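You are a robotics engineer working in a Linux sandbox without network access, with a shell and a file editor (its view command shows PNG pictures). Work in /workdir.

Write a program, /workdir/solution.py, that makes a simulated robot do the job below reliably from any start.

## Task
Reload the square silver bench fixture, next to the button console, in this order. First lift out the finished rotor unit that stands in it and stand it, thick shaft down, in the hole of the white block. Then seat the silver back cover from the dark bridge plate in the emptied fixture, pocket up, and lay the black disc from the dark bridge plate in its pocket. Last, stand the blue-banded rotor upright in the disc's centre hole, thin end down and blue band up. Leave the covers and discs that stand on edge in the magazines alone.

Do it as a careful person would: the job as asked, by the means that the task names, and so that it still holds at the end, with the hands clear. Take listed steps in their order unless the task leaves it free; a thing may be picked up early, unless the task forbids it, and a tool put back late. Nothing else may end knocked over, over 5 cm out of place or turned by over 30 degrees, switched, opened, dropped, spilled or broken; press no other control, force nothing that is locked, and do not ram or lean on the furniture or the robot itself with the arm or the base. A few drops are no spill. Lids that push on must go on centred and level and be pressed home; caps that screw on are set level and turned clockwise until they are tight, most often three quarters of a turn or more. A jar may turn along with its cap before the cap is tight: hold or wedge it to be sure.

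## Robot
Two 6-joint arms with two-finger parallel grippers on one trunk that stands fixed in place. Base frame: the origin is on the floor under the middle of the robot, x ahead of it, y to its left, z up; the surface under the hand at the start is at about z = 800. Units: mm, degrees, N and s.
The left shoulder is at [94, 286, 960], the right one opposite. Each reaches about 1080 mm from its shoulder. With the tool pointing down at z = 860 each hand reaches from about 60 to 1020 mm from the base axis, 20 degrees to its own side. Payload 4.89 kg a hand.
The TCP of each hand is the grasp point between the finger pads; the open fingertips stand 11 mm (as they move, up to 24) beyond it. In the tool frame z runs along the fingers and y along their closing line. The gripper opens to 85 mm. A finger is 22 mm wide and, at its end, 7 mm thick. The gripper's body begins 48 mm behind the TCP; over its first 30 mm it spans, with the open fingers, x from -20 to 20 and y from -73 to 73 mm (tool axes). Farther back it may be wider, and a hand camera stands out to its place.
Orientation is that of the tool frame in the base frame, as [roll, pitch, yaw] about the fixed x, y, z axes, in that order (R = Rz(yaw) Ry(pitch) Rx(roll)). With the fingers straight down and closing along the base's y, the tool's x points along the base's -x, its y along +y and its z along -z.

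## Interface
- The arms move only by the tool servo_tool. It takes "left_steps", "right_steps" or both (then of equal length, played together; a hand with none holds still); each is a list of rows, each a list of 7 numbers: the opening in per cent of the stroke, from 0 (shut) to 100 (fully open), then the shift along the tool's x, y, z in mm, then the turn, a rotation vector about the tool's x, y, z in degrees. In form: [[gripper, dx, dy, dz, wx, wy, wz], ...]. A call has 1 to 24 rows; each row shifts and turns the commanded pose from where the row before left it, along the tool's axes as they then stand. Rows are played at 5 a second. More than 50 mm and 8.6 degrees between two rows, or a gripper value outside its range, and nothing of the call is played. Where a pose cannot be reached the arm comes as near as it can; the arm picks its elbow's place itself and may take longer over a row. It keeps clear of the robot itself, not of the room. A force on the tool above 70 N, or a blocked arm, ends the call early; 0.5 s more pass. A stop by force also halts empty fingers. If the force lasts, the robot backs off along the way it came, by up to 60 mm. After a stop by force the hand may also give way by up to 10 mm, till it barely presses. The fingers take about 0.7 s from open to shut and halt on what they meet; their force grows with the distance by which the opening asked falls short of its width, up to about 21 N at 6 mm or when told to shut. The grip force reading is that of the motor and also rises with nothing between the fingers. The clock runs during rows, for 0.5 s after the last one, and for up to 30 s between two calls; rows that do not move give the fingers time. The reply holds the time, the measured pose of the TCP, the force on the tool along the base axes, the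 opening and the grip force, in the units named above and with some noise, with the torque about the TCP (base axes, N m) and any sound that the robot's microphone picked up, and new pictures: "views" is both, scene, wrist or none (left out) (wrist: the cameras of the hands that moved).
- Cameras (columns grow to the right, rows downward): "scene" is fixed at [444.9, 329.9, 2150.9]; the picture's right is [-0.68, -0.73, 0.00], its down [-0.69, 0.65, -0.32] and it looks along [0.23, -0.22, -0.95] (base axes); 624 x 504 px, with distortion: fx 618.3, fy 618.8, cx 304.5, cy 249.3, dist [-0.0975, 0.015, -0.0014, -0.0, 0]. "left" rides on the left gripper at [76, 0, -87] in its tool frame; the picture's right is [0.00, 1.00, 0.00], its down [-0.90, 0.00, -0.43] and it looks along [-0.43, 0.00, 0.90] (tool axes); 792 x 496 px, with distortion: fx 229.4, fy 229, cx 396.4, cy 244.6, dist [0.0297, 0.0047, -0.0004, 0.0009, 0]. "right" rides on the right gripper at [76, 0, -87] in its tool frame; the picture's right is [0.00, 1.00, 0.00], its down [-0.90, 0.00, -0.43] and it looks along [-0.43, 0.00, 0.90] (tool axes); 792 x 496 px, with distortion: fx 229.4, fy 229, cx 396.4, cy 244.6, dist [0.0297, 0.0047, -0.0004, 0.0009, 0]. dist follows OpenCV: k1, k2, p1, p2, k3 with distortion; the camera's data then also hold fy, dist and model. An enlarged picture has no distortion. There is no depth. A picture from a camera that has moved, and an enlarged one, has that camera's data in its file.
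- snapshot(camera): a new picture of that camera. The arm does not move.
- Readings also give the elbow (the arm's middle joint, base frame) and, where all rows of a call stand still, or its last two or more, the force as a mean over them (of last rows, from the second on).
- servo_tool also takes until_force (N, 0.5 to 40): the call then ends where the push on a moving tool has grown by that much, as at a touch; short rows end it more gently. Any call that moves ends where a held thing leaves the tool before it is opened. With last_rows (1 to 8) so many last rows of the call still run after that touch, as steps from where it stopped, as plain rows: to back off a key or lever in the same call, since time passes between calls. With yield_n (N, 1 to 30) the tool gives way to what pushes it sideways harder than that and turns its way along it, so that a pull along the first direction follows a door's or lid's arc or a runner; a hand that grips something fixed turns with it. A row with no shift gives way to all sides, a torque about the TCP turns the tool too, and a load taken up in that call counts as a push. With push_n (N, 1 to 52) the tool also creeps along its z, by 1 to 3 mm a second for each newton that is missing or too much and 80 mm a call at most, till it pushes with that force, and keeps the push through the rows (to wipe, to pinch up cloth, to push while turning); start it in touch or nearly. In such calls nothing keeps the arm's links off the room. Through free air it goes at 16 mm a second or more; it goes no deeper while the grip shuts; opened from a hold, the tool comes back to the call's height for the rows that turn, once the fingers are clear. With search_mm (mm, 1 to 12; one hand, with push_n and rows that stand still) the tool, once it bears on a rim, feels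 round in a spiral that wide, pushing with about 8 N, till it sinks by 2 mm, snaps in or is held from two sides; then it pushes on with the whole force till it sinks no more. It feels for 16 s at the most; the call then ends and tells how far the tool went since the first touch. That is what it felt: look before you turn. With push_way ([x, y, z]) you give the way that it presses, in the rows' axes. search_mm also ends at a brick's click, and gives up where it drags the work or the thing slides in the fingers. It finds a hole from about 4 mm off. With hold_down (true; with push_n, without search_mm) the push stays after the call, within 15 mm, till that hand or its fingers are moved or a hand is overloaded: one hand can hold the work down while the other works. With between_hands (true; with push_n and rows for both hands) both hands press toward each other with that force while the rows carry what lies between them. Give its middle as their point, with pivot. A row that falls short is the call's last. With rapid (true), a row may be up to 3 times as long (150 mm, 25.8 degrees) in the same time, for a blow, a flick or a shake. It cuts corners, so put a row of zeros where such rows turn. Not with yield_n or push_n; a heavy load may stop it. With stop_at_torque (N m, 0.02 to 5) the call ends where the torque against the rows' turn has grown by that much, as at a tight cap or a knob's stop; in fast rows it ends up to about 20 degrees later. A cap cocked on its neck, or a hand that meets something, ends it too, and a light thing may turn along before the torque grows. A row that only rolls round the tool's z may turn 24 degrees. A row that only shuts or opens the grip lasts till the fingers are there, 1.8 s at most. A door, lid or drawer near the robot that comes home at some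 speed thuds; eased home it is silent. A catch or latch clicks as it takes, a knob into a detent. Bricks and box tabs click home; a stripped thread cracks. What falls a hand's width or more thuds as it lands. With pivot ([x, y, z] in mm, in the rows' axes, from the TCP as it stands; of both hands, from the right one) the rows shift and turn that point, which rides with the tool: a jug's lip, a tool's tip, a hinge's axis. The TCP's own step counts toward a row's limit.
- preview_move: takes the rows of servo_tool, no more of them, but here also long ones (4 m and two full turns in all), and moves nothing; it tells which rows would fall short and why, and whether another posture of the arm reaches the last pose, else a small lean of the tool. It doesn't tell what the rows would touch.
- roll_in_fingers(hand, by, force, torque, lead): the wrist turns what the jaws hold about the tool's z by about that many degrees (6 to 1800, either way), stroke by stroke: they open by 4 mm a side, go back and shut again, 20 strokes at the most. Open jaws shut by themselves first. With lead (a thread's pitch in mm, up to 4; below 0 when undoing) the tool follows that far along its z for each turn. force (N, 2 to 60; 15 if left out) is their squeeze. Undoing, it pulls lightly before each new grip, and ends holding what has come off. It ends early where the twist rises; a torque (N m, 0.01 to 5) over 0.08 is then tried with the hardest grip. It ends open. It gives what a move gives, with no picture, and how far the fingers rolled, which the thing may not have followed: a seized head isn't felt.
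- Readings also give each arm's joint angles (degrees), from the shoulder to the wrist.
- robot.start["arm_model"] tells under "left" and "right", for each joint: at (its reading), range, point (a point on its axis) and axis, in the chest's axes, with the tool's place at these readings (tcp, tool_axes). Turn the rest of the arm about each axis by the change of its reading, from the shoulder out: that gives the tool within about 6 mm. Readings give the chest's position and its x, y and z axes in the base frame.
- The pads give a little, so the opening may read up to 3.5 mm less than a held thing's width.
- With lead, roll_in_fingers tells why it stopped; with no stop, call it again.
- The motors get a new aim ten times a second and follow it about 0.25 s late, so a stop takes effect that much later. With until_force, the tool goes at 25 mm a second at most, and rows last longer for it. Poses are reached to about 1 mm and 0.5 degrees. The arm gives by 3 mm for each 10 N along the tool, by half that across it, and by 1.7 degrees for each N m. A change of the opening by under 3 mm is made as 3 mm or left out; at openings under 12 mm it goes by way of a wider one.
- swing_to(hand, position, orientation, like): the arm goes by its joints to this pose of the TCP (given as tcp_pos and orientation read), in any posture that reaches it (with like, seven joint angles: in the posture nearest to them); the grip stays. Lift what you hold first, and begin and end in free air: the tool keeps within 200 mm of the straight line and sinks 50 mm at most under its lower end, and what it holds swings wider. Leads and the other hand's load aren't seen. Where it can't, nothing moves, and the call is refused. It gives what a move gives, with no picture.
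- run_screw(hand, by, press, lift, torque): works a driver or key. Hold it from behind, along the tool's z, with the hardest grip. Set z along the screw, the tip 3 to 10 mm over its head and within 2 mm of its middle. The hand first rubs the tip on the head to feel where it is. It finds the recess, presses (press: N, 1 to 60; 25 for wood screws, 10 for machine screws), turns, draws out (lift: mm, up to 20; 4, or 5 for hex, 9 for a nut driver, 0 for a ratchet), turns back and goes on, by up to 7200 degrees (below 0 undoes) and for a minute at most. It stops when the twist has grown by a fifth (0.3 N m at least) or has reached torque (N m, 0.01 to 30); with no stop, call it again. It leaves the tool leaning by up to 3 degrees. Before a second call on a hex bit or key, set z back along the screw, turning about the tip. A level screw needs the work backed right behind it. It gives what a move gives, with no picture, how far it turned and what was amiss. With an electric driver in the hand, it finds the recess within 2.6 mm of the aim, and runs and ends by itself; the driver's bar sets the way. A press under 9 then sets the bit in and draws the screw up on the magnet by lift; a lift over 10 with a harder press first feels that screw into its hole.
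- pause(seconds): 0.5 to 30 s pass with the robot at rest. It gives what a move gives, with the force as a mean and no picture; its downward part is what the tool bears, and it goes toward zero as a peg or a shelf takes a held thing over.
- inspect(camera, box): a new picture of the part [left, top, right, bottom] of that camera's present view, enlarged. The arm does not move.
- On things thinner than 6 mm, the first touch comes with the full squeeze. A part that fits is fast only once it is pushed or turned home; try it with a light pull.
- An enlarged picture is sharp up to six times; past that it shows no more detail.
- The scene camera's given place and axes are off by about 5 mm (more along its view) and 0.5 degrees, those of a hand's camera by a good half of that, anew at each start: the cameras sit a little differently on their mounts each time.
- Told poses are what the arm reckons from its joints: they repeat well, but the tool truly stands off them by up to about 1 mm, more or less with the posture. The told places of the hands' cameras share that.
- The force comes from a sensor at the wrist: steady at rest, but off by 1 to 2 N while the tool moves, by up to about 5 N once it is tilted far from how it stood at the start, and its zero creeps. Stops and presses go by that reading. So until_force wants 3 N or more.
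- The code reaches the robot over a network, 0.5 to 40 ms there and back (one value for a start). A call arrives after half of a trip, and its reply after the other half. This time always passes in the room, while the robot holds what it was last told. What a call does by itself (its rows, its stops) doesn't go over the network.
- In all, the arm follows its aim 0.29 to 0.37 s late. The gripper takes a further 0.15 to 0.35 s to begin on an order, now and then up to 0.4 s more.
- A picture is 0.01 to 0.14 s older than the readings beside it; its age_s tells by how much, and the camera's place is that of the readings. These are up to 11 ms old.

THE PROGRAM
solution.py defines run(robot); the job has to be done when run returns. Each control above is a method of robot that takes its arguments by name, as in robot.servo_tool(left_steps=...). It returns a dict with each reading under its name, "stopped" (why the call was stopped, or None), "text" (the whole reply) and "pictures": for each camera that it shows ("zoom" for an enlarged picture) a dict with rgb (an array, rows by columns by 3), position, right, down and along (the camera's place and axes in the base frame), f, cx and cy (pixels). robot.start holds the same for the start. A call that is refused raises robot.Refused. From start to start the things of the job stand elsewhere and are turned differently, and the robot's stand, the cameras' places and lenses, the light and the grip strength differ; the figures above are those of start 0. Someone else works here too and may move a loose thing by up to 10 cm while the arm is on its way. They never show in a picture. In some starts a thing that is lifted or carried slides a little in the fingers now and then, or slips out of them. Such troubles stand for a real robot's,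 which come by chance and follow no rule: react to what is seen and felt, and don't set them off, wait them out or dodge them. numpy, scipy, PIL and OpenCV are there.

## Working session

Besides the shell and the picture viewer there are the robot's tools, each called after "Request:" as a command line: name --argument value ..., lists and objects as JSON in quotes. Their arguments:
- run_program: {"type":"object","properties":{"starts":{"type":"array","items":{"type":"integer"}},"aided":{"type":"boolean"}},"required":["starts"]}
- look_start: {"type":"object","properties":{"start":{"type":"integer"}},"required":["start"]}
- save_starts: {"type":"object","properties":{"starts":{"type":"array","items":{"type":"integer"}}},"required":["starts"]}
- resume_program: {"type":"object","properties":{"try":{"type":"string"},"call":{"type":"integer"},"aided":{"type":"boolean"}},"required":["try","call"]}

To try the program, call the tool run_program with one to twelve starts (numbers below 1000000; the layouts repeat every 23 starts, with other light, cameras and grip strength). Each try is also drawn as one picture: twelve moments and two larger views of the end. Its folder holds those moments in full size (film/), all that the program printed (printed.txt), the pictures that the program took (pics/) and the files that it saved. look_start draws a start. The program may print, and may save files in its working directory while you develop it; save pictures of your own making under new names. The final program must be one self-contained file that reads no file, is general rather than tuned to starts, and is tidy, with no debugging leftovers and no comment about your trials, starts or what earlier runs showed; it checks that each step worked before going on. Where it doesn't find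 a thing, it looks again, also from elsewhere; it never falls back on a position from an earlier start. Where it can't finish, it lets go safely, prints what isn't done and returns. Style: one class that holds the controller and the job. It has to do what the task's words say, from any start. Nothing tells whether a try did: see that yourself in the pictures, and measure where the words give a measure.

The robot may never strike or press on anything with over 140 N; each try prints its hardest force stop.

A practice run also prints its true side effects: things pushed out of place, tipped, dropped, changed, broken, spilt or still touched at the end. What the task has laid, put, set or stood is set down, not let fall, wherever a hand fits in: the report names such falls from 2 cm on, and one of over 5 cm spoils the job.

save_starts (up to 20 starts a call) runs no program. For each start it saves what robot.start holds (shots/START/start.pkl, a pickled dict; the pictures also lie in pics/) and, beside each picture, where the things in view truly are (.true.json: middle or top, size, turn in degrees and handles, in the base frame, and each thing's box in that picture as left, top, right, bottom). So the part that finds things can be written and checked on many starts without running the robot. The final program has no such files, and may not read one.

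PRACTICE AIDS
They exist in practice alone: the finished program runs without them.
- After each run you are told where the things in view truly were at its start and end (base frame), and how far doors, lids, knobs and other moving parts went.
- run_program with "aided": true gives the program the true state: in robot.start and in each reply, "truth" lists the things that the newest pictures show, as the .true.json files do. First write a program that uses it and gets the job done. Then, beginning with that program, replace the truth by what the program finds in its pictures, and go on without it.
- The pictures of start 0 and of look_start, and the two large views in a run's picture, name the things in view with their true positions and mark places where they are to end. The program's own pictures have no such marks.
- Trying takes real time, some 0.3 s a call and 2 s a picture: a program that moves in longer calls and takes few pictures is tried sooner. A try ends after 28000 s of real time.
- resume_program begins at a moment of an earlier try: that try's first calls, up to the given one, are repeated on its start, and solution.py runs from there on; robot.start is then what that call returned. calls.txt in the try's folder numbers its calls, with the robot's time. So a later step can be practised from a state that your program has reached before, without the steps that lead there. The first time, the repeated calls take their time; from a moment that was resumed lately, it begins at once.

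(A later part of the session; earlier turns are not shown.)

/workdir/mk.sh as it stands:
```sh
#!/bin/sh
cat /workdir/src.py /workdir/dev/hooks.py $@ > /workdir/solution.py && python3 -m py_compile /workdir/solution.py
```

```bash
cd /workdir; sed -n 720,1260p src.py
```

```text
        return self.reading[hand + '_finger_gap']

    def servo(self, hand, rows, **options):
        """Plays the rows and tells whether they were stopped. Raises if the held thing is lost."""
        self.pictures = {}
        for first in range(0, len(rows), 24):
            self.reading = self.robot.servo_tool(**{hand + '_steps': rows[first:first + 24]}, **options)
            stopped = self.reading['stopped'] or ''
            if self.held and self.held[0] == hand and ('left the tool' in stopped or self.gap(hand) < 4):
                self.reading = self.robot.pause(seconds=2)
                if self.gap(hand) < STEPS[self.held[1]]['width'] - 5:
                    self.release()
                    raise RuntimeError('it slipped out of the fingers')
            if stopped:
                return True
        return False

    def fingers(self, hand, opening):
        self.opening[hand] = opening
        for count in (1, 2):
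            self.servo(hand, [[opening / .85, 0, 0, 0, 0, 0, 0]] * count)

    def between(self, hand, start, end, step, turn):
        """Poses from start to end, with the hand rolling the way that keeps its last joint in range."""
        angles = []
        for pose in (start, end):
            ahead = direction(pose[:3, 3] - self.shoulder[hand]) + 12 * SIDE[hand]
            heading, tilt, lean = tool_angles(pose)
            angles.append(np.array([ahead + wrapped(heading - ahead), tilt, lean]))
        shift, change = end[:3, 3] - start[:3, 3], angles[1] - angles[0]
        count = int(max(norm(shift) / step, np.hypot(abs(change[0]) + abs(change[2]), change[1]) / turn)) + 1
        return [tool(start[:3, 3] + shift * i / count, *(angles[0] + change * i / count)) for i in range(1, count + 1)]

    def follow(self, hand, goal, step, **options):
        """Goes straight to a pose at so many mm a row, and tells whether something stopped it."""
        poses = [self.tcp(hand)] + self.between(hand, self.tcp(hand), goal, step, 6 if self.held else 8)
        moves = [inv(a) @ b for a, b in zip(poses, poses[1:])]
        rows = [[self.opening[hand] / .85, *move[:3, 3].tolist(),
                 *Rotation.from_matrix(move[:3, :3]).as_rotvec(degrees=True).tolist()] for move in moves]
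        return self.servo(hand, rows, **options)

    def go(self, hand, goal, step):
        if self.follow(hand, goal, step):
            raise RuntimeError('the arm was stopped on its way')

    def settle(self, hand, goal):
        for _ in range(2):
            error = inv(self.tcp(hand)) @ goal
            if norm(error[:3, 3]) > .5 or Rotation.from_matrix(error[:3, :3]).magnitude() > .005:
                self.go(hand, goal, 8)

    def travel(self, hand, goal):
        """Goes to a pose clear of all that is known: straight if it can, else round or over."""
        held = self.held if self.held and self.held[0] == hand else None
        obstacles, start = self.obstacles(), self.tcp(hand)
        gap = self.gap(hand) if held else self.opening[hand]

        def room(pose):
            return self.room(hand, pose, obstacles, gap, held, 3, False)

        def clear(least, *poses):
            return all(room(pose) > least - 1.5 for a, b in zip(poses, poses[1:])
                       for pose in self.between(hand, a, b, 20, 7))

        def ways():
            if clear(least, start, goal):
                yield [goal]
            for length, turn in itertools.product((50, 110), (30, -30, 60, -60, 90, -90)) if held else []:
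                aside = shifted(start, length * frame(yaw=direction((goal - start)[:, 3]) + turn)[:3, 0])
                if clear(least, start, aside) and clear(max(least, min(at_goal, 20)), aside, goal):
                    yield [aside, goal]
            for rise, inward in itertools.product((0, 25, 50, 80, 120, 170, 230), (0, 120, 240)):
                height = max(start[2, 3], goal[2, 3]) + rise
                a, b = (self.within_reach(hand, shifted(pose, (height - pose[2, 3]) * UP)) for pose in (start, goal))
                over = [a, self.drawn_in(hand, a, inward), self.drawn_in(hand, b, inward), b] if inward else [a, b]
                if clear(min(at_start, 10), start, a) and clear(min(at_goal, 10), b, goal) and clear(wanted, *over):
                    yield over + [goal]

        wanted = 28
        at_start, at_goal = np.clip([room(start), room(goal)], -20, wanted)
        least = max(8, min(at_start, at_goal))
        way = next(ways(), None) if at_goal > 0 else None
        if not way:
            raise RuntimeError('there is no clear way')
        for other in SIDE:
            if other != hand and not np.allclose(goal, self.parked(hand)):
                self.park(other)
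        for pose in way:
            if norm(pose - self.tcp(hand)) > 1 or pose is goal:
                self.go(hand, pose, 30 if held else 45)
        self.settle(hand, goal)

    @staticmethod
    def parked(hand):
        return tool((430, 470 * SIDE[hand], 1090))

    def park(self, hand):
        if not (self.held and self.held[0] == hand) and norm(self.tcp(hand)[:3, 3] - self.parked(hand)[:3, 3]) > 20:
            self.travel(hand, self.parked(hand))

    # Finding things

    @staticmethod
    def middle(name, pose):
        return apply(pose, (0, 0, SIZE[name][1] / 2))

    def find(self, name):
        """Places a thing roughly, and tells whether it was the scene camera that saw it."""
        if name in self.at:
            for hand in SIDE:
                self.park(hand)
            score, pose = self.measure('scene', name, self.at[name])
            if score >= LEAST_MATCH[name]:
                if norm((self.middle(name, pose) - self.middle(name, self.at[name]))[:2]) > 10:
                    self.at[name] = pose
                return True
        for camera in self.sightings(name):
            return camera == 'scene'
        raise LookupError(f'the {name} is nowhere to be seen')

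    def survey(self, name, doubtful=False):
        """Measures a thing from close by, searching for it if need be. Returns the hand that saw it."""
        last = self.at[name]

        def guesses():
            if not doubtful:
                yield
            if name in STEPS and norm((self.middle(name, last) - self.seat(name)[:3, 3])[:2]) < 100:
                self.at[name] = self.seat(name)
                yield
                self.at[name] = last
            yield from self.sightings(name)

        for attempt, _ in enumerate(guesses()):
            hand = self.view(name, self.at[name], attempt)
            if hand and self.look(hand, name):
                for other, pose in list(self.at.items()):
                    near = norm(self.middle(other, pose) - self.middle(name, self.at[name])) < 170
                    if near and other not in (name, 'fixture') and name in STEPS and not self.in_base(other):
                        self.look(hand, other)
                return hand
        raise LookupError(f'the {name} is nowhere to be seen')

    def sightings(self, name):
        """Searches with the scene camera, then with the hands, and yields the camera for each likely place."""
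        (x0, x1), (y0, y1) = WORK_AREA

        def areas(columns, rows):
            half = (x1 - x0) / columns / 2, (y1 - y0) / rows / 2
            return [(apply(self.station(), (x0 + half[0] * (2 * i + 1), y0 + half[1] * (2 * j + 1), 3)), half)
                    for i in range(columns) for j in range(rows)]

        def likely(camera, places, leaning=False):
            guesses = [guess for place in places for guess in self.search(camera, name, *place, leaning)]
            tried, found = [], []
            for _, pose in sorted(guesses, key=lambda guess: -guess[0]):
                middle = self.middle(name, pose)
                sure = any(score > LEAST_MATCH[name] + .15 for score, _ in found)
                if not sure and len(tried) < 5 and sum(norm(middle - other) < 30 for other in tried) < 2:
                    tried.append(middle)
                    found.append(self.measure(camera, name, pose))
            for score, pose in sorted(found, key=lambda result: -result[0])[:2]:
                if score >= LEAST_MATCH[name] * (.75 if camera == 'scene' else 1):
                    self.at[name] = pose
                    yield camera

        last = self.middle(name, self.at[name]) if name in self.at else self.station()[:3, 3]
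        below = np.r_[last[:2], BENCH + 3]
        if self.backdrop is not None:
            yield from likely('scene', [(below, (40, 40)), *self.changes()], True)
        for columns in (2, 3):
            for hand in SIDE:
                self.park(hand)
            yield from likely('scene', areas(columns, columns))
        places = sorted(areas(3, 4), key=lambda place: norm(place[0] - last))
        for place in [] if self.held else [(below, (110, 110))] + places:
            hand = self.view('disc', frame(place[0]), nearest=250)
            if hand:
                yield from likely(hand, [place])

    def overview(self):
        for hand in SIDE:
            self.park(hand)
        rgb = self.robot.snapshot(camera='scene')['pictures']['scene']['rgb']
        return np.log(cv2.GaussianBlur(rgb.astype(np.float32), (0, 0), 1) + 30)

    def changes(self):
        """Yields the middle and half sizes of each area that no longer looks as it did before the work began."""
        lens, eye = self.lens['scene'], self.mount['scene']
        changed = np.uint8(abs(self.overview() - self.backdrop).max(2) > .17)
        count, labels = cv2.connectedComponents(cv2.dilate(changed, np.ones((5, 5))))
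        for label in range(1, count):
            rows, columns = np.nonzero(changed * (labels == label))
            rays = np.c_[columns - lens['cx'], rows - lens['cy'], np.full(len(rows), lens['f'])] @ eye[:3, :3].T
            spots = eye[:3, 3] + rays * (BENCH + 30 - eye[2, 3]) / rays[:, 2:]
            x, y, _ = apply(inv(self.station()), spots).T
            spots = spots[(np.clip(x, *WORK_AREA[0]) == x) & (np.clip(y, *WORK_AREA[1]) == y), :2]
            if len(spots) > 60 and np.ptp(spots, axis=0).max() > 30:
                yield np.r_[(spots.min(0) + spots.max(0)) / 2, BENCH + 3], np.ptp(spots, axis=0) / 2 + 15

    def view(self, name, pose, attempt=0, nearest=110):
        """Gives a hand's camera a free view of a thing, another at each attempt. Returns the hand, or None."""
        middle, obstacles = self.middle(name, pose), self.obstacles()
        best_tilt = (45 if name in SHAFTS and not lies(pose) else 20) + (0, -10, 10)[attempt % 3]
        best_aside = (0, 30, -30)[attempt % 3]
        options = []
        for hand, tilt, aside, extra in itertools.product(SIDE, range(-20, 60, 10), range(-90, 91, 30), (0, 40, 90)):
            reach = middle - self.shoulder[hand]
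            goal = backed(tool(middle, direction(reach) + aside, tilt), nearest + extra)
            waiting = norm(self.tcp(hand)[:3, 3] - self.parked(hand)[:3, 3]) < 20
            cost = abs(tilt - best_tilt) + abs(aside - best_aside) / 3 + extra / 3 + norm(reach) / 15 + 10 * waiting
            options.append((cost, hand, goal))
        covers = [(SOLIDS[other], at) for other, at in self.at.items() if other not in [name] + UNDER.get(name, [])]
        best = 1e3, None, None
        for cost, hand, goal in sorted(options, key=lambda option: option[0]):
            if cost < best[0] and self.room(hand, goal, obstacles, 85, least_bend=20) > 35:
                cost += 150 * (1 - self.share_in_view(goal @ self.mount[hand], name, pose, covers))
                best = min(best, (cost, hand, goal), key=lambda option: option[0])
        _, hand, goal = best
        if hand:
            self.opening[hand] = 85
            self.travel(hand, goal)
        return hand

    def stances(self, name, centre, leaning):
        """Poses in which the thing may rest on the surface with its middle over this point."""
        if 'fixture' not in self.at:
            return [frame(centre, yaw) for yaw in range(0, 90, 8)]
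        poses = []
        for tilt in RESTING_SLANTS.get(name, [0]) + LEANING_SLANTS.get(name, []) * leaning:
            count = max(1, round(np.sin(np.radians(tilt)) * (45 if name in SHAFTS else 20)))
            spins = [0] if name in ('disc', 'rotor', 'fixture') else range(0, 90, 18 if tilt else 8)
            for yaw, spin in itertools.product(np.arange(count) * 360 / count, spins):
                pose = frame(centre, yaw, tilt) @ frame((0, 0, -SIZE[name][1] / 2), spin)
                poses.append(shifted(pose, (centre[2] - self.spheres(name, pose)[:, 2].min()) * UP))
        return poses

    def search(self, camera, name, centre, half, leaning):
        """Scored guesses at where the thing rests in an area, however it is turned."""
        spans = [(-half[0], half[0]), (-half[1], half[1])]
        corners = itertools.product(*[(low - 50, high + 50) for low, high in spans], (0, 100))
        picture = self.picture(camera, centre + np.array(list(corners)))
        if not picture:
            return []
        guesses = self.scan(picture, name, self.stances(name, centre, leaning), grid(4, *spans, (0, 0)), 2.4, [])
        if name not in STEPS or 'fixture' not in self.at:
            return guesses[:10]
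        others = [self.middle(other, at) for other, at in self.at.items() if other not in [name, 'fixture'] + UNDER[name]]
        obstacles, covers, kept = self.obstacles([name]), self.covers(camera, name), []
        for score, pose in guesses[:40]:
            middle = self.middle(name, pose)
            toward = (picture['pose'][:3, 3] - middle) / (picture['pose'][2, 3] - middle[2])
            raised = (shifted(pose, rise * toward) for rise in range(0, 75, 5))
            pose = next((at for at in raised if self.distance(self.spheres(name, at), obstacles) > -8), pose)
            if (all(norm(middle - other) > 30 for other in others)
                    and self.share_in_view(picture['pose'], name, pose, covers) > .4):
                kept.append((score, pose))
        return kept

    def look(self, hand, name, exact=False):
        """Measures a resting thing near where it is thought to be, and tells whether it is there."""
        if name == 'disc' and norm(self.at[name][:3, 3] - self.at['cover'][:3, 3]) < 45 and self.nested(hand):
            return True
        score, pose = self.measure(hand, name, self.at[name], exact)
        there = score >= LEAST_MATCH[name] * (.75 if exact and name == 'unit' else 1)
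        if there:
            self.at[name] = pose
        return there

    def measure(self, camera, name, guess, exact=False):
        """The score and pose of the best fit near the guess."""
        middle, covers = self.middle(name, guess), self.covers(camera, name)
        picture = self.picture(camera, self.bounds(name, guess, 8 if exact else 30))
        if not picture:
            return 0., guess
        if exact:
            return self.match(picture, name, [guess], 1, [(-5, 5), (-5, 5), (-1, 1)], (3, 3, 1, .1, .1, 2),
< truncated lines 278-300 >
...:3, 3], covers)
        if score < LEAST_MATCH['hub'] or norm(pose[:3, 3] - seat[:3, 3]) > 3.2:
            return False
        self.at['disc'] = pose
        return True

    def match_freely(self, picture, name, poses, middle, covers):
        """Fits a thing that may rest on something or askew, and levels it if it is all but level."""
        spans = [(-30, 30), (-30, 30), (-max(6, self.spheres(name, poses[0])[:, 2].min() - BENCH), 27)]
        spread = 5, 5, 5, 6, 6, 6
        score, pose = self.match(picture, name, poses, 3, spans, spread, middle, covers)
        if score < LEAST_MATCH[name] + .1:
            tilts = [tilt * frame(yaw=yaw + tilt)[:3, 0] for tilt in (12, 24) for yaw in range(0, 360, 60)]
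            askew = [turned(pose, middle, tilt) for pose in poses[::2] for tilt in tilts]
            score, pose = max((score, pose), self.match(picture, name, askew, 4, spans, spread, middle, covers),
                              key=lambda result: result[0])
        axis = pose[:3, 2]
        level = UP if slant(pose) < 45 else axis * [1, 1, 0] / norm(axis[:2])
        turn = np.degrees(np.cross(axis, level))
        if norm(turn) < 2 and score >= LEAST_MATCH[name]:
            middle = self.middle(name, pose)
            return self.fit(picture, name, turned(pose, middle, turn), (3, 3, 3, .1, .1, 3), middle, covers, 1)
        return score, pose

    def check_hold(self):
        """Measures how the thing now sits in the fingers, and tells whether it could."""
        hand, name, hold = self.held
        tcp = self.tcp(hand)
        guess = tcp @ self.aligned(name, hold)
        picture = self.picture(hand, self.bounds(name, guess, 12))
        pivot, covers, axes = apply(tcp, (0, 0, 6)), self.covers(hand, name), tcp[:3, :3]
        model = 'spindle' if name == 'unit' and hold[0, 2] < 0 else name
        spins, roll = (range(-45, 45, 5), 3) if model == 'unit' else ([0], .1)
        poses = [guess @ frame(yaw=spin) for spin in spins]
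        score, pose = self.match(picture, model, poses, 1.2, [(0, 0)] * 3, (.3, .2, .3, roll, .2, .1),
                                 pivot, covers, axes)
        poses = [turned(pose, pivot, angle * axes[:, 1]) for pose in poses for angle in range(-36, 37, 3)]
        slid = self.match(picture, model, poses, 1.2, [(-18, 18), (0, 0), (-18, 18)], (2, .3, 2, roll, 3, .2),
                          pivot, covers, axes)
        if slid[0] > score + .04:
            score, pose = slid
        hold = inv(tcp) @ (pose if score >= LEAST_MATCH[model] else guess)
        self.held = hand, name, self.aligned(name, hold) if model == 'unit' else hold
        return score >= LEAST_MATCH[model]

    def calibrate(self, hand):
        """Corrects the place of a hand's camera by where it sees the finger pads."""
        for opening in (85, 70, 55):
            self.fingers(hand, opening)
            tcp, edges = self.tcp(hand), pads(self.gap(hand))
            picture = self.picture(hand, apply(tcp, np.vstack([edges[:, :3] + shift for shift in (-10, 10)])))
            score, pose = self.match(picture, edges, [tcp], 1, [(-10, 10), (-10, 10), (-14, 14)],
                                     (4, 4, 4, .25, .25, .25), picture['pose'][:3, 3], [], tcp[:3, :3])
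            if score > LEAST_MATCH['pads']:
                self.mount[hand] = inv(pose) @ tcp @ self.mount[hand]
                return
        raise LookupError(f'the {hand} camera does not show the fingers')

    @staticmethod
    def bounds(name, pose, margin):
        radius, height = SIZE[name]
        return apply(pose, np.vstack([ring(radius + margin, z)[:, :3] for z in (-margin, height + margin)]))

    def covers(self, camera, name):
        """The solids, with their poses, that may hide a thing from a camera."""
        covers = [(SOLIDS[other], pose) for other, pose in self.at.items() if other != name]
        if self.held and self.held[1] != name:
            covers.append((SOLIDS[self.held[1]], self.held_pose()))
        if camera in SIDE:
            covers.append((hand_solids(self.gap(camera)), self.tcp(camera)))
        return covers

    # Pictures

    def picture(self, camera, points):
        """The edges in an enlarged picture of these points; None if they are out of view."""
        lens = self.lens[camera]
        pose = self.tcp(camera) @ self.mount[camera] if camera in SIDE else self.mount[camera]
        local = apply(inv(pose), points)
        rays = local[:, :2] / np.maximum(local[:, 2:], 10)
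        rays *= 1 + lens.get('dist', [0])[0] * np.minimum((rays ** 2).sum(1, keepdims=True), 1)
        size = np.array(lens['rgb'].shape[1::-1])
        spots = np.clip(rays * lens['f'] + [lens['cx'], lens['cy']], 0, size)
        if np.ptp(spots, axis=0).min() < 4:
            return None
        half = np.maximum(np.ptp(spots, axis=0), size / 6) / 2
        centre = np.clip((spots.min(0) + spots.max(0)) / 2, half, size - half)
        box = tuple(int(round(value)) for value in (*(centre - half), *(centre + half)))
        if (camera, box) not in self.pictures:
            zoom = self.robot.inspect(camera=camera, box=list(box))['pictures']['zoom']
            lens = np.array([[zoom['f'], 0, zoom['cx']], [0, zoom['f'], zoom['cy']], [0, 0, 1]])
            self.pictures[camera, box] = dict(self.edges(zoom['rgb']), pose=pose, f=zoom['f'], rgb=zoom['rgb'],
                                              projection=lens @ inv(pose)[:3], trees={})
        return self.pictures[camera, box]

    @staticmethod
    def edges(rgb):
        """Edge points to a fraction of a pixel, and the way toward their brighter side."""
        grey = cv2.GaussianBlur(np.log(rgb.astype(np.float32) @ np.float32([.55, .3, .15]) + 70), (0, 0), 1.2)
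        gx, gy = cv2.Sobel(grey, -1, 1, 0), cv2.Sobel(grey, -1, 0, 1)
        strength = np.hypot(gx, gy)
        gain = 100 / max(np.percentile(strength, 30), .015)
        scaled = [np.clip(g * gain, -23000, 23000).astype(np.int16) for g in (gx, gy)]
        on = cv2.Canny(*scaled, 300, 600, L2gradient=True) > 0
        pixels = np.argwhere(on)[:, ::-1]
        ways = np.c_[gx[on], gy[on]] / strength[on][:, None]
        a, b, c = (map_coordinates(strength, (pixels + k * ways).T[::-1], order=1) for k in (-1, 0, 1))
        peak = np.clip((c - a) / np.maximum(4 * b - 2 * a - 2 * c, 1e-6), -.7, .7)
        return dict(pixels=pixels, spots=pixels + peak[:, None] * ways, ways=ways)

    @staticmethod
    def project(picture, points):
        image = points @ picture['projection'][:, :3].T + picture['projection'][:, 3]
        return image[:, :2] / image[:, 2:]

    @staticmethod
    def in_view(camera_pose, model, pose, covers):
        """The model's edge samples that the camera sees, and their places."""
        eye = camera_pose[:3, 3]
        if isinstance(model, str):
            samples, covers = [EDGES[model]], [(SOLIDS[model], pose)] + covers
            x, y, _ = apply(inv(pose), eye)
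            for (radius, foot, top), side in itertools.product(BARRELS.get(model, []), (-1, 1)):
                if np.hypot(x, y) > 1.2 * radius:
                    angle = np.arctan2(y, x) + side * np.arccos(radius / np.hypot(x, y))
                    flank = radius * np.cos(angle), radius * np.sin(angle)
                    samples.append(line((*flank, foot), (*flank, top), 0, 2))
            model = np.vstack(samples)
        points = apply(pose, model[:, :3])
        far = norm(eye - points, axis=1, keepdims=True)
        steps = np.minimum(.8 * 1.22 ** np.arange(28), far) / far
        sight = points[:, None] + (eye - points)[:, None] * steps[..., None]
        seen = (points - eye) @ camera_pose[:3, 2] > 20
        for parts, place in covers:
            x, y, z = np.moveaxis(apply(inv(place), sight), -1, 0)
            r = np.hypot(x, y)
            for mx, my, hx, hy, radius, bore, foot, top in parts if r.min() < 130 else []:
                seen &= ~((abs(x - mx) < hx - .15) & (abs(y - my) < hy - .15) & (r < radius - .15) & (r > bore + .15)
                          & (z > foot + .1) & (z < top - .1)).any(1)
        return model[seen], points[seen]

    def share_in_view(self, camera_pose, model, pose, covers):
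        shown, whole = (len(self.in_view(camera_pose, model, pose, some)[0]) for some in (covers, []))
        return shown / max(whole, 1)

    def outline(self, picture, model, pose, covers):
        """The model's edges as the picture should show them: points, pixels, normals, and which have a bright side."""
        samples, points = self.in_view(picture['pose'], model, pose, covers)
        pixels = self.project(picture, points)
        along = self.project(picture, points + .1 * samples[:, 3:6] @ pose[:3, :3].T) - pixels
        length = norm(along, axis=1)
        broadside = length > .3 * length.sum() / max(len(length), 1)
        normals = np.c_[along[:, 1], -along[:, 0]][broadside] / length[broadside, None]
        return points[broadside], pixels[broadside], normals, samples[broadside, 6] > 0

    def scan(self, picture, model, poses, shifts, tolerance, covers):
        """Tries every pose at every shift, and returns the best of each with their scores, best first."""
        height, width, _ = picture['rgb'].shape
        far = norm(poses[0][:3, 3] - picture['pose'][:3, 3])
        blur = max(1., tolerance * picture['f'] / far)
        # How near each pixel is to an edge: by direction with its sign, by direction alone, and to blue.
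        maps = np.zeros((37, height, width), np.float32)
        angles = np.arctan2(picture['ways'][:, 1], picture['ways'][:, 0])
        for sector in range(24):
            blank = np.ones((height, width), np.uint8)
            blank[tuple(picture['pixels'][np.cos(angles - sector * np.pi / 12) > .96].T[::-1])] = 0
            maps[sector] = np.exp(-.5 * np.minimum(cv2.distanceTransform(blank, cv2.DIST_L2, 3) / blur, 6) ** 2)
        maps[24:36] = np.maximum(maps[:12], maps[12:24])
        for nearness in maps[:36]:
            nearness -= .6 * cv2.blur(nearness, (int(12 * blur),) * 2)
        red, _, blue = np.moveaxis(picture['rgb'].astype(np.float32), -1, 0)
        maps[36] = cv2.dilate(np.float32(blue - red > .28 * (blue + red + 20)), np.ones((int(3 * blur),) * 2))
        projection = picture['projection'] + np.outer([.5, .5, 0], picture['projection'][2])
        tiles = np.unique(np.round((shifts - shifts.mean(0)) / (.35 * far)), axis=0, return_inverse=True)[1].ravel()
        guesses = []
        for tile, pose in itertools.product(range(tiles.max() + 1), poses):
            part = shifts[tiles == tile]
            points, _, normals, signed = self.outline(picture, model, shifted(pose, part.mean(0)), covers)
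            if len(points) < 30:
                continue
            sectors = np.round(np.arctan2(normals[:, 1], normals[:, 0]) * 12 / np.pi).astype(int)
            some = np.linspace(0, len(points) - 1, 120).astype(int)
            points, layers = points[some] - part.mean(0), np.where(signed, sectors % 24, 24 + sectors % 12)[some]
            if isinstance(model, str) and model == 'rotor' and far > 300:
                points, layers = np.vstack([points, [apply(pose, BLUE_BAND)] * 20]), np.r_[layers, [36] * 20]
            x, y, z = (np.float32(projection[:, :3] @ points.T + projection[:, 3:])[:, None]
                       + np.float32(projection[:, :3] @ part.T)[..., None])
            rows, columns = np.int32((y / z).clip(0, height - 1)), np.int32((x / z).clip(0, width - 1))
            scores = maps.take((np.int32(layers) * height + rows) * width + columns).mean(1)
            for _ in range(min(2, len(part))):
                best = scores.argmax()
                guesses.append((scores[best], shifted(pose, part[best])))
                scores[abs(part - part[best]).max(1) < 3 * tolerance] = -1
        return sorted(guesses, key=lambda guess: -guess[0])

    def fit(self, picture, model, pose, spread, pivot, covers, tolerance, axes=np.eye(3)):
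        """Draws a pose onto the nearest edges, by about the spread (mm and degrees along the axes) at most.

        Returns a score and the pose. The score is the share of the outline that then has an edge, in the direction
        where that is least, and is less if most of the thing is hidden.
        """
        stiffness = 1 / np.r_[spread[:3], np.radians(spread[3:])] ** 2
        limit = np.array(picture['rgb'].shape[1::-1]) - 3
        total = np.zeros(6)
        for tolerance in np.r_[np.geomspace(tolerance, .5, 5), .5, .5, .5]:
            points, pixels, normals, signed = self.outline(picture, model, pose, covers)
            shown = ((pixels > 2) & (pixels < limit)).all(1)
            points, pixels, normals, signed = points[shown], pixels[shown], normals[shown], signed[shown]
            if len(points) < 30 or len(picture['spots']) < 30:
                return 0., pose
            scale = ((points - picture['pose'][:3, 3]) @ picture['pose'][:3, 2]).mean() / picture['f']
            width = max(tolerance / scale, 1.2)
            weight = 3 * 2 ** (round(2 * np.log2(width)) / 2)
            if weight not in picture['trees']:
                picture['trees'][weight] = cKDTree(np.c_[picture['spots'], weight * picture['ways']])
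            apart, index = picture['trees'][weight].query(
                [np.c_[pixels, weight * normals], np.c_[pixels, weight * np.where(signed[:, None], normals, -normals)]])
            hit = np.exp(-.5 * (apart.min(0) / width) ** 2)
            miss = ((picture['spots'][np.choose(apart.argmin(0), index)] - pixels) * normals).sum(1) * scale
            slope = np.stack([((self.project(picture, points + .1 * axis) - pixels) * normals).sum(1)
                              for axis in np.eye(3)], 1) * scale / .1
            slope = np.c_[slope @ axes, np.cross(points - pivot, slope) @ axes]
            trust = hit / (width * scale) ** 2
            change = np.linalg.solve(slope.T @ (slope * trust[:, None]) + np.diag(stiffness),
                                     slope.T @ (trust * miss) - stiffness * total)
            total += change
            pose = shifted(turned(pose, pivot, np.degrees(axes @ change[3:])), axes @ change[:3])
        shares = np.linalg.solve(normals.T @ normals + 1e-3 * np.eye(2), normals.T @ (normals * hit[:, None]))
        shown = len(points) / len(self.in_view(picture['pose'], model, pose, [])[0])
        return np.linalg.eigvals(shares).real.min() * min(1, shown / .45), pose

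    def match(self, picture, model, poses, step, spans, spread, pivot, covers, axes=np.eye(3)):
        """Scans the poses over the spans and fits the likeliest; returns the best score and pose."""
        guesses = self.scan(picture, model, poses, grid(step, *spans) @ axes.T, .7 * step, covers)
        fits = [self.fit(picture, model, pose, spread, pivot, covers, max(step, 1.2), axes) for _, pose in guesses[:5]]
        return max(fits, key=lambda result: result[0], default=(0., poses[0]))


def run(robot):
    FixtureReloader(robot).run()
```

```bash
cd /workdir; cat dev/hooks.py; cat dev/sm.py; cat dev/st.py; cat dev/ed.py; cat dev/rp.py; nproc
```

```text
# ---------------- development hooks (not part of the final program)
import pickle as _pk, time as _tm, traceback as _tb, builtins as _bi
np.set_printoptions(precision=1, suppress=True, linewidth=200)
_NAMES={'spindle':'pressed rotor unit','unit':'pressed rotor unit','cover':'back cover','disc':'inertia disc','hub':'inertia disc','rotor':'blue banded rotor','fixture':'bench fixture nest','block':'unit stand well'}
_ARM='80049568000000000000007d94288c046c656674947d948c05706f696e74945d945d942847404e00000000000047407a4000000000004700000000000000006561738c057269676874947d9468035d945d942847404e00000000000047c07a400000000000470000000000000000656173752e'
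_log=open('log.txt','w')
def _p(*a):
    _log.write(' '.join(map(str,a))+'\n'); _log.flush()
def print(*a):
    _p('PRINT',*a); _bi.print(*a)
class _Spy:
    def __init__(s,r): s.r=r; s.start=r.start; s.Refused=r.Refused; s.truth={}; s.note(r.start); s.fill()
    def fill(s):
        s.start=dict(s.start)
        if len(s.start.get('pictures',{}))<3:
            s.start['pictures']={c:s.note(s.r.snapshot(camera=c))['pictures'][c] for c in ('scene','left','right')}
        if 'arm_model' not in s.start: s.start['arm_model']=_pk.loads(bytes.fromhex(_ARM))
    def note(s,x):
        for t in x.get('truth',[]): s.truth[t['name']]=t
        return x
    def __getattr__(s,k): return lambda **a: s.note(getattr(s.r,k)(**a))
class Dev(FixtureReloader):
    n=0; ctx=''
    def err(s,model,pose):
        t=s.robot.truth.get(_NAMES.get(model)) if isinstance(model,str) else None
        if not t: return ''
        z={'unit':80,'spindle':80,'rotor':80,'cover':12,'disc':4.3,'hub':4.3,'block':6,'fixture':20}[model]
        return 'err %s tilt %.1f/%s'%(apply(pose,(0,0,z))-np.array(t.get('centre') or t['top']),slant(pose),t.get('tilt'))
    def match(s,picture,model,poses,step,spans,spread,pivot,covers,axes=np.eye(3)):
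        t=_tm.process_time(); sc,pose=super().match(picture,model,poses,step,spans,spread,pivot,covers,axes); s.n+=1
        nm=model if isinstance(model,str) else 'pads'
        _p('  [%03d] t%.0f %s %s %.2f at %s %s (%.1fs)'%(s.n,s.reading['t'],s.ctx,nm,sc,pose[:3,3],s.err(model,pose),_tm.process_time()-t))
        im=(255*(picture['rgb'][...,::-1]/255.)**.75).astype(np.uint8)
        for q in s.outline(picture,model,pose,covers)[1]:
            if np.abs(q).max()<5000: cv2.circle(im,tuple(np.round(q*8).astype(int)),10,(0,255,0),-1,cv2.LINE_AA,3)
        cv2.putText(im,'%d %s %s %.2f'%(s.n,s.ctx,nm,sc),(5,25),0,.8,(0,255,255),2); cv2.imwrite('m%03d.jpg'%s.n,im)
        ok,png=cv2.imencode('.png',picture['rgb'])
        _pk.dump(dict(png=png,pic={k:picture[k] for k in('pose','f','projection')},args=(model,poses,step,spans,spread,pivot,covers,axes),ctx=s.ctx,result=(sc,pose),truth=dict(s.robot.truth)),open('m%03d.pkl'%s.n,'wb'))
        return sc,pose
    def measure(s,camera,name,guess,exact=False):
        s.ctx=camera[0]+(':exact' if exact else ':wide'); return super().measure(camera,name,guess,exact)
    def drag(s,name):
        _p('DRAG',name); return super().drag(name)
    def centre_disc(s):
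        _p('CENTRE disc'); return super().centre_disc()
    def check_hold(s):
        s.ctx=s.held[0][0]+':held'; old=s.held[2]; r=super().check_hold(); new=s.held[2]; nm=s.held[1]
        d=s.middle(nm,new)-s.middle(nm,old); a=np.degrees(np.arccos(min(1,old[:3,2]@new[:3,2])))
        if norm(d)>2 or a>1.5: _p('     slid',d,'%.1f deg'%a)
        return r
    def search(s,camera,name,centre,half,leaning):
        t=_tm.process_time(); g=super().search(camera,name,centre,half,leaning)
        _p('  search',camera,name,centre[:2],np.round(half),['%.2f %s'%(a,s.middle(name,b)[:2].round()) for a,b in g[:1]],'%.1fs'%(_tm.process_time()-t)); return g
    def pick(s,name,hand,grip):
        _p('PICK',name,hand,tool_angles(s.at[name]@grip),'grip at',grip[:3,3]); return super().pick(name,hand,grip)
    def release(s):
        h,n,_=s.held; _p('RELEASE',n,'off seat',s.held_pose()[:3,3]-s.seat(n)[:3,3],'slant %.1f'%slant(s.held_pose()),'tool',tool_angles(s.tcp(h)),'F',s.reading[h+'_wrist_force']); return super().release()
    def seated(s,name):
        r=super().seated(name)
        if s.in_base(name): _p('  seated?',name,r,s.at[name][:3,3]-s.seat(name)[:3,3],'%.1f'%slant(s.at[name]))
        return r
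    def servo(s,hand,rows,**o):
        try: return super().servo(hand,rows,**o)
        finally:
            st=s.reading['stopped']
            if st: _p('  stop t%.0f'%s.reading['t'],'touch' if 'as was asked' in st else st[:110],s.reading[hand+'_tcp_pos'],s.reading[hand+'_wrist_force'],s.gap(hand))
    def move(s,name):
        _p('MOVE',name,'t%.0f'%s.reading['t']); return super().move(name)
def run(robot):
    t0=_tm.time()
    try: Dev(_Spy(robot)).run(); _p('REAL %.0f s'%(_tm.time()-t0))
    except Exception:
        _p(_tb.format_exc()); raise
"""short summary of runs: python3 dev/sm.py [-a] runs..."""
import sys,re,glob
import numpy as np
args=[a for a in sys.argv[1:] if a[0]!='-']
LEAST={'block': .5, 'fixture': .35, 'cover': .4, 'disc': .45, 'rotor': .27, 'unit': .3,'capped':.3,'hub':.62,'pads':.4}
for a in args:
  for d in sorted(glob.glob('/workdir/runs/%s*'%a)):
    print('==',d.split('/')[-1]); out=[]; skip=0
    for l in open(d+'/log.txt'):
        l=re.sub(r'\s+',' ',l.strip()); l=l.replace('[ ','[')
        m=re.match(r'\[(\d+)\] t(\d+) (\S*) ?(\w+) ([-\d.]+) at \[(.*?)\] ?(?:err \[(.*?)\] tilt (\S+)/(\S+))?',l)
        if m:
            n,t,ctx,nm,sc,at,err,t1,t2=m.groups(); sc=float(sc)
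            if nm=='ads' or 'pads' in l: nm='pads'
            bad=sc<LEAST.get(nm,.3)+.08
            if err and ctx[0]!='s':
                e=np.array(err.split(),float); bad|=np.abs(e).max()>2.2
                if t2!='None': bad|=abs(float(t1)-float(t2))>2.6
            elif err: bad|=np.abs(np.array(err.split(),float)).max()>22
            if not bad and '-a' not in sys.argv: continue
            if sc<LEAST.get(nm,.3):
                skip+=1
                if skip>3 and '-a' not in sys.argv: continue
            else: skip=0
            l=re.sub(r' \(\S+s\)$','',l)
        elif l.startswith(('search','MOVE')) and '-a' not in sys.argv: continue
        elif l.startswith('seated?') and 'True' in l and '-a' not in sys.argv: continue
        elif l.startswith('stop') and 'touch' in l and '-a' not in sys.argv: continue
        else:
            skip=0
            l=re.sub(r' grip at.*','',l)
        print(' ',l[:150])
import re,sys,glob,collections,numpy as np
D=collections.defaultdict(lambda:([],[]))
for f in [g for a in sys.argv[1:] for g in glob.glob(f'/workdir/runs/{a}*/log.txt')]:
    for l in open(f):
        m=re.match(r'\s+\[(\d+)\] t\d+ (\w):(\w+) (\w+) ([\d.]+) at .* err \[(.*)\] tilt ([\d.]+)/(\w+)',l)
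        if not m: continue
        e=np.linalg.norm([float(x) for x in m[6].split()]); cam='s' if m[2]=='s' else 'h'
        dt=0 if m[8]=='None' else abs(float(m[7])-float(m[8]))
        k=(m[4],cam,m[3])
        if e<(12 if cam=='s' else 5) and dt<8: D[k][0].append(float(m[5]))
        elif e>(25 if cam=='s' else 10) or dt>15: D[k][1].append(float(m[5]))
for k in sorted(D):
    t,f=map(sorted,D[k]); print(*k,'true',len(t),t[:5],'med',t[len(t)//2] if t else None,'| false',len(f),f[-5:])
s=open('/workdir/src.py').read()
def rep(a,b,n=1):
    global s
    assert s.count(a)==n,(a,s.count(a))
    s=s.replace(a,b)
def sub(start,end,new):
    global s
    assert s.count(start)==1,start
    a=s.index(start); b=s.index(end,a); s=s[:a]+new+s[b:]
def save(): open('/workdir/src.py','w').write(s)
import sys,pickle,glob,time; sys.path[:0]=['/workdir','/workdir/dev']
from src import *
np.set_printoptions(precision=1,suppress=True,linewidth=170)
J=FixtureReloader.__new__(FixtureReloader)
def load(f):
    d=pickle.load(open(f,'rb')); rgb=cv2.imdecode(d['png'],1)
    d['picture']=dict(J.edges(rgb),rgb=rgb,trees={},**d['pic']); return d
def draw(picture,items,f,txt=''):
    im=(255*(picture['rgb'][...,::-1]/255.)**.75).astype(np.uint8)
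    for (model,pose,covers),c in zip(items,[(0,255,0),(0,0,255),(255,255,0)]):
        for q in J.outline(picture,model,pose,covers)[1]:
            if np.abs(q).max()<5000: cv2.circle(im,tuple(np.round(q*8).astype(int)),10,c,-1,cv2.LINE_AA,3)
    cv2.putText(im,txt,(5,25),0,.8,(0,255,255),2); cv2.imwrite(f,im)
2
```

```bash
cd /workdir; cp src.py dev/src_v8.py; ./mk.sh; awk 'length>120{print FILENAME": "FNR": "length}' src.py
```

```text
src.py: 175: 122
src.py: 408: 122
src.py: 433: 122
src.py: 447: 122
src.py: 566: 121
src.py: 967: 122
```

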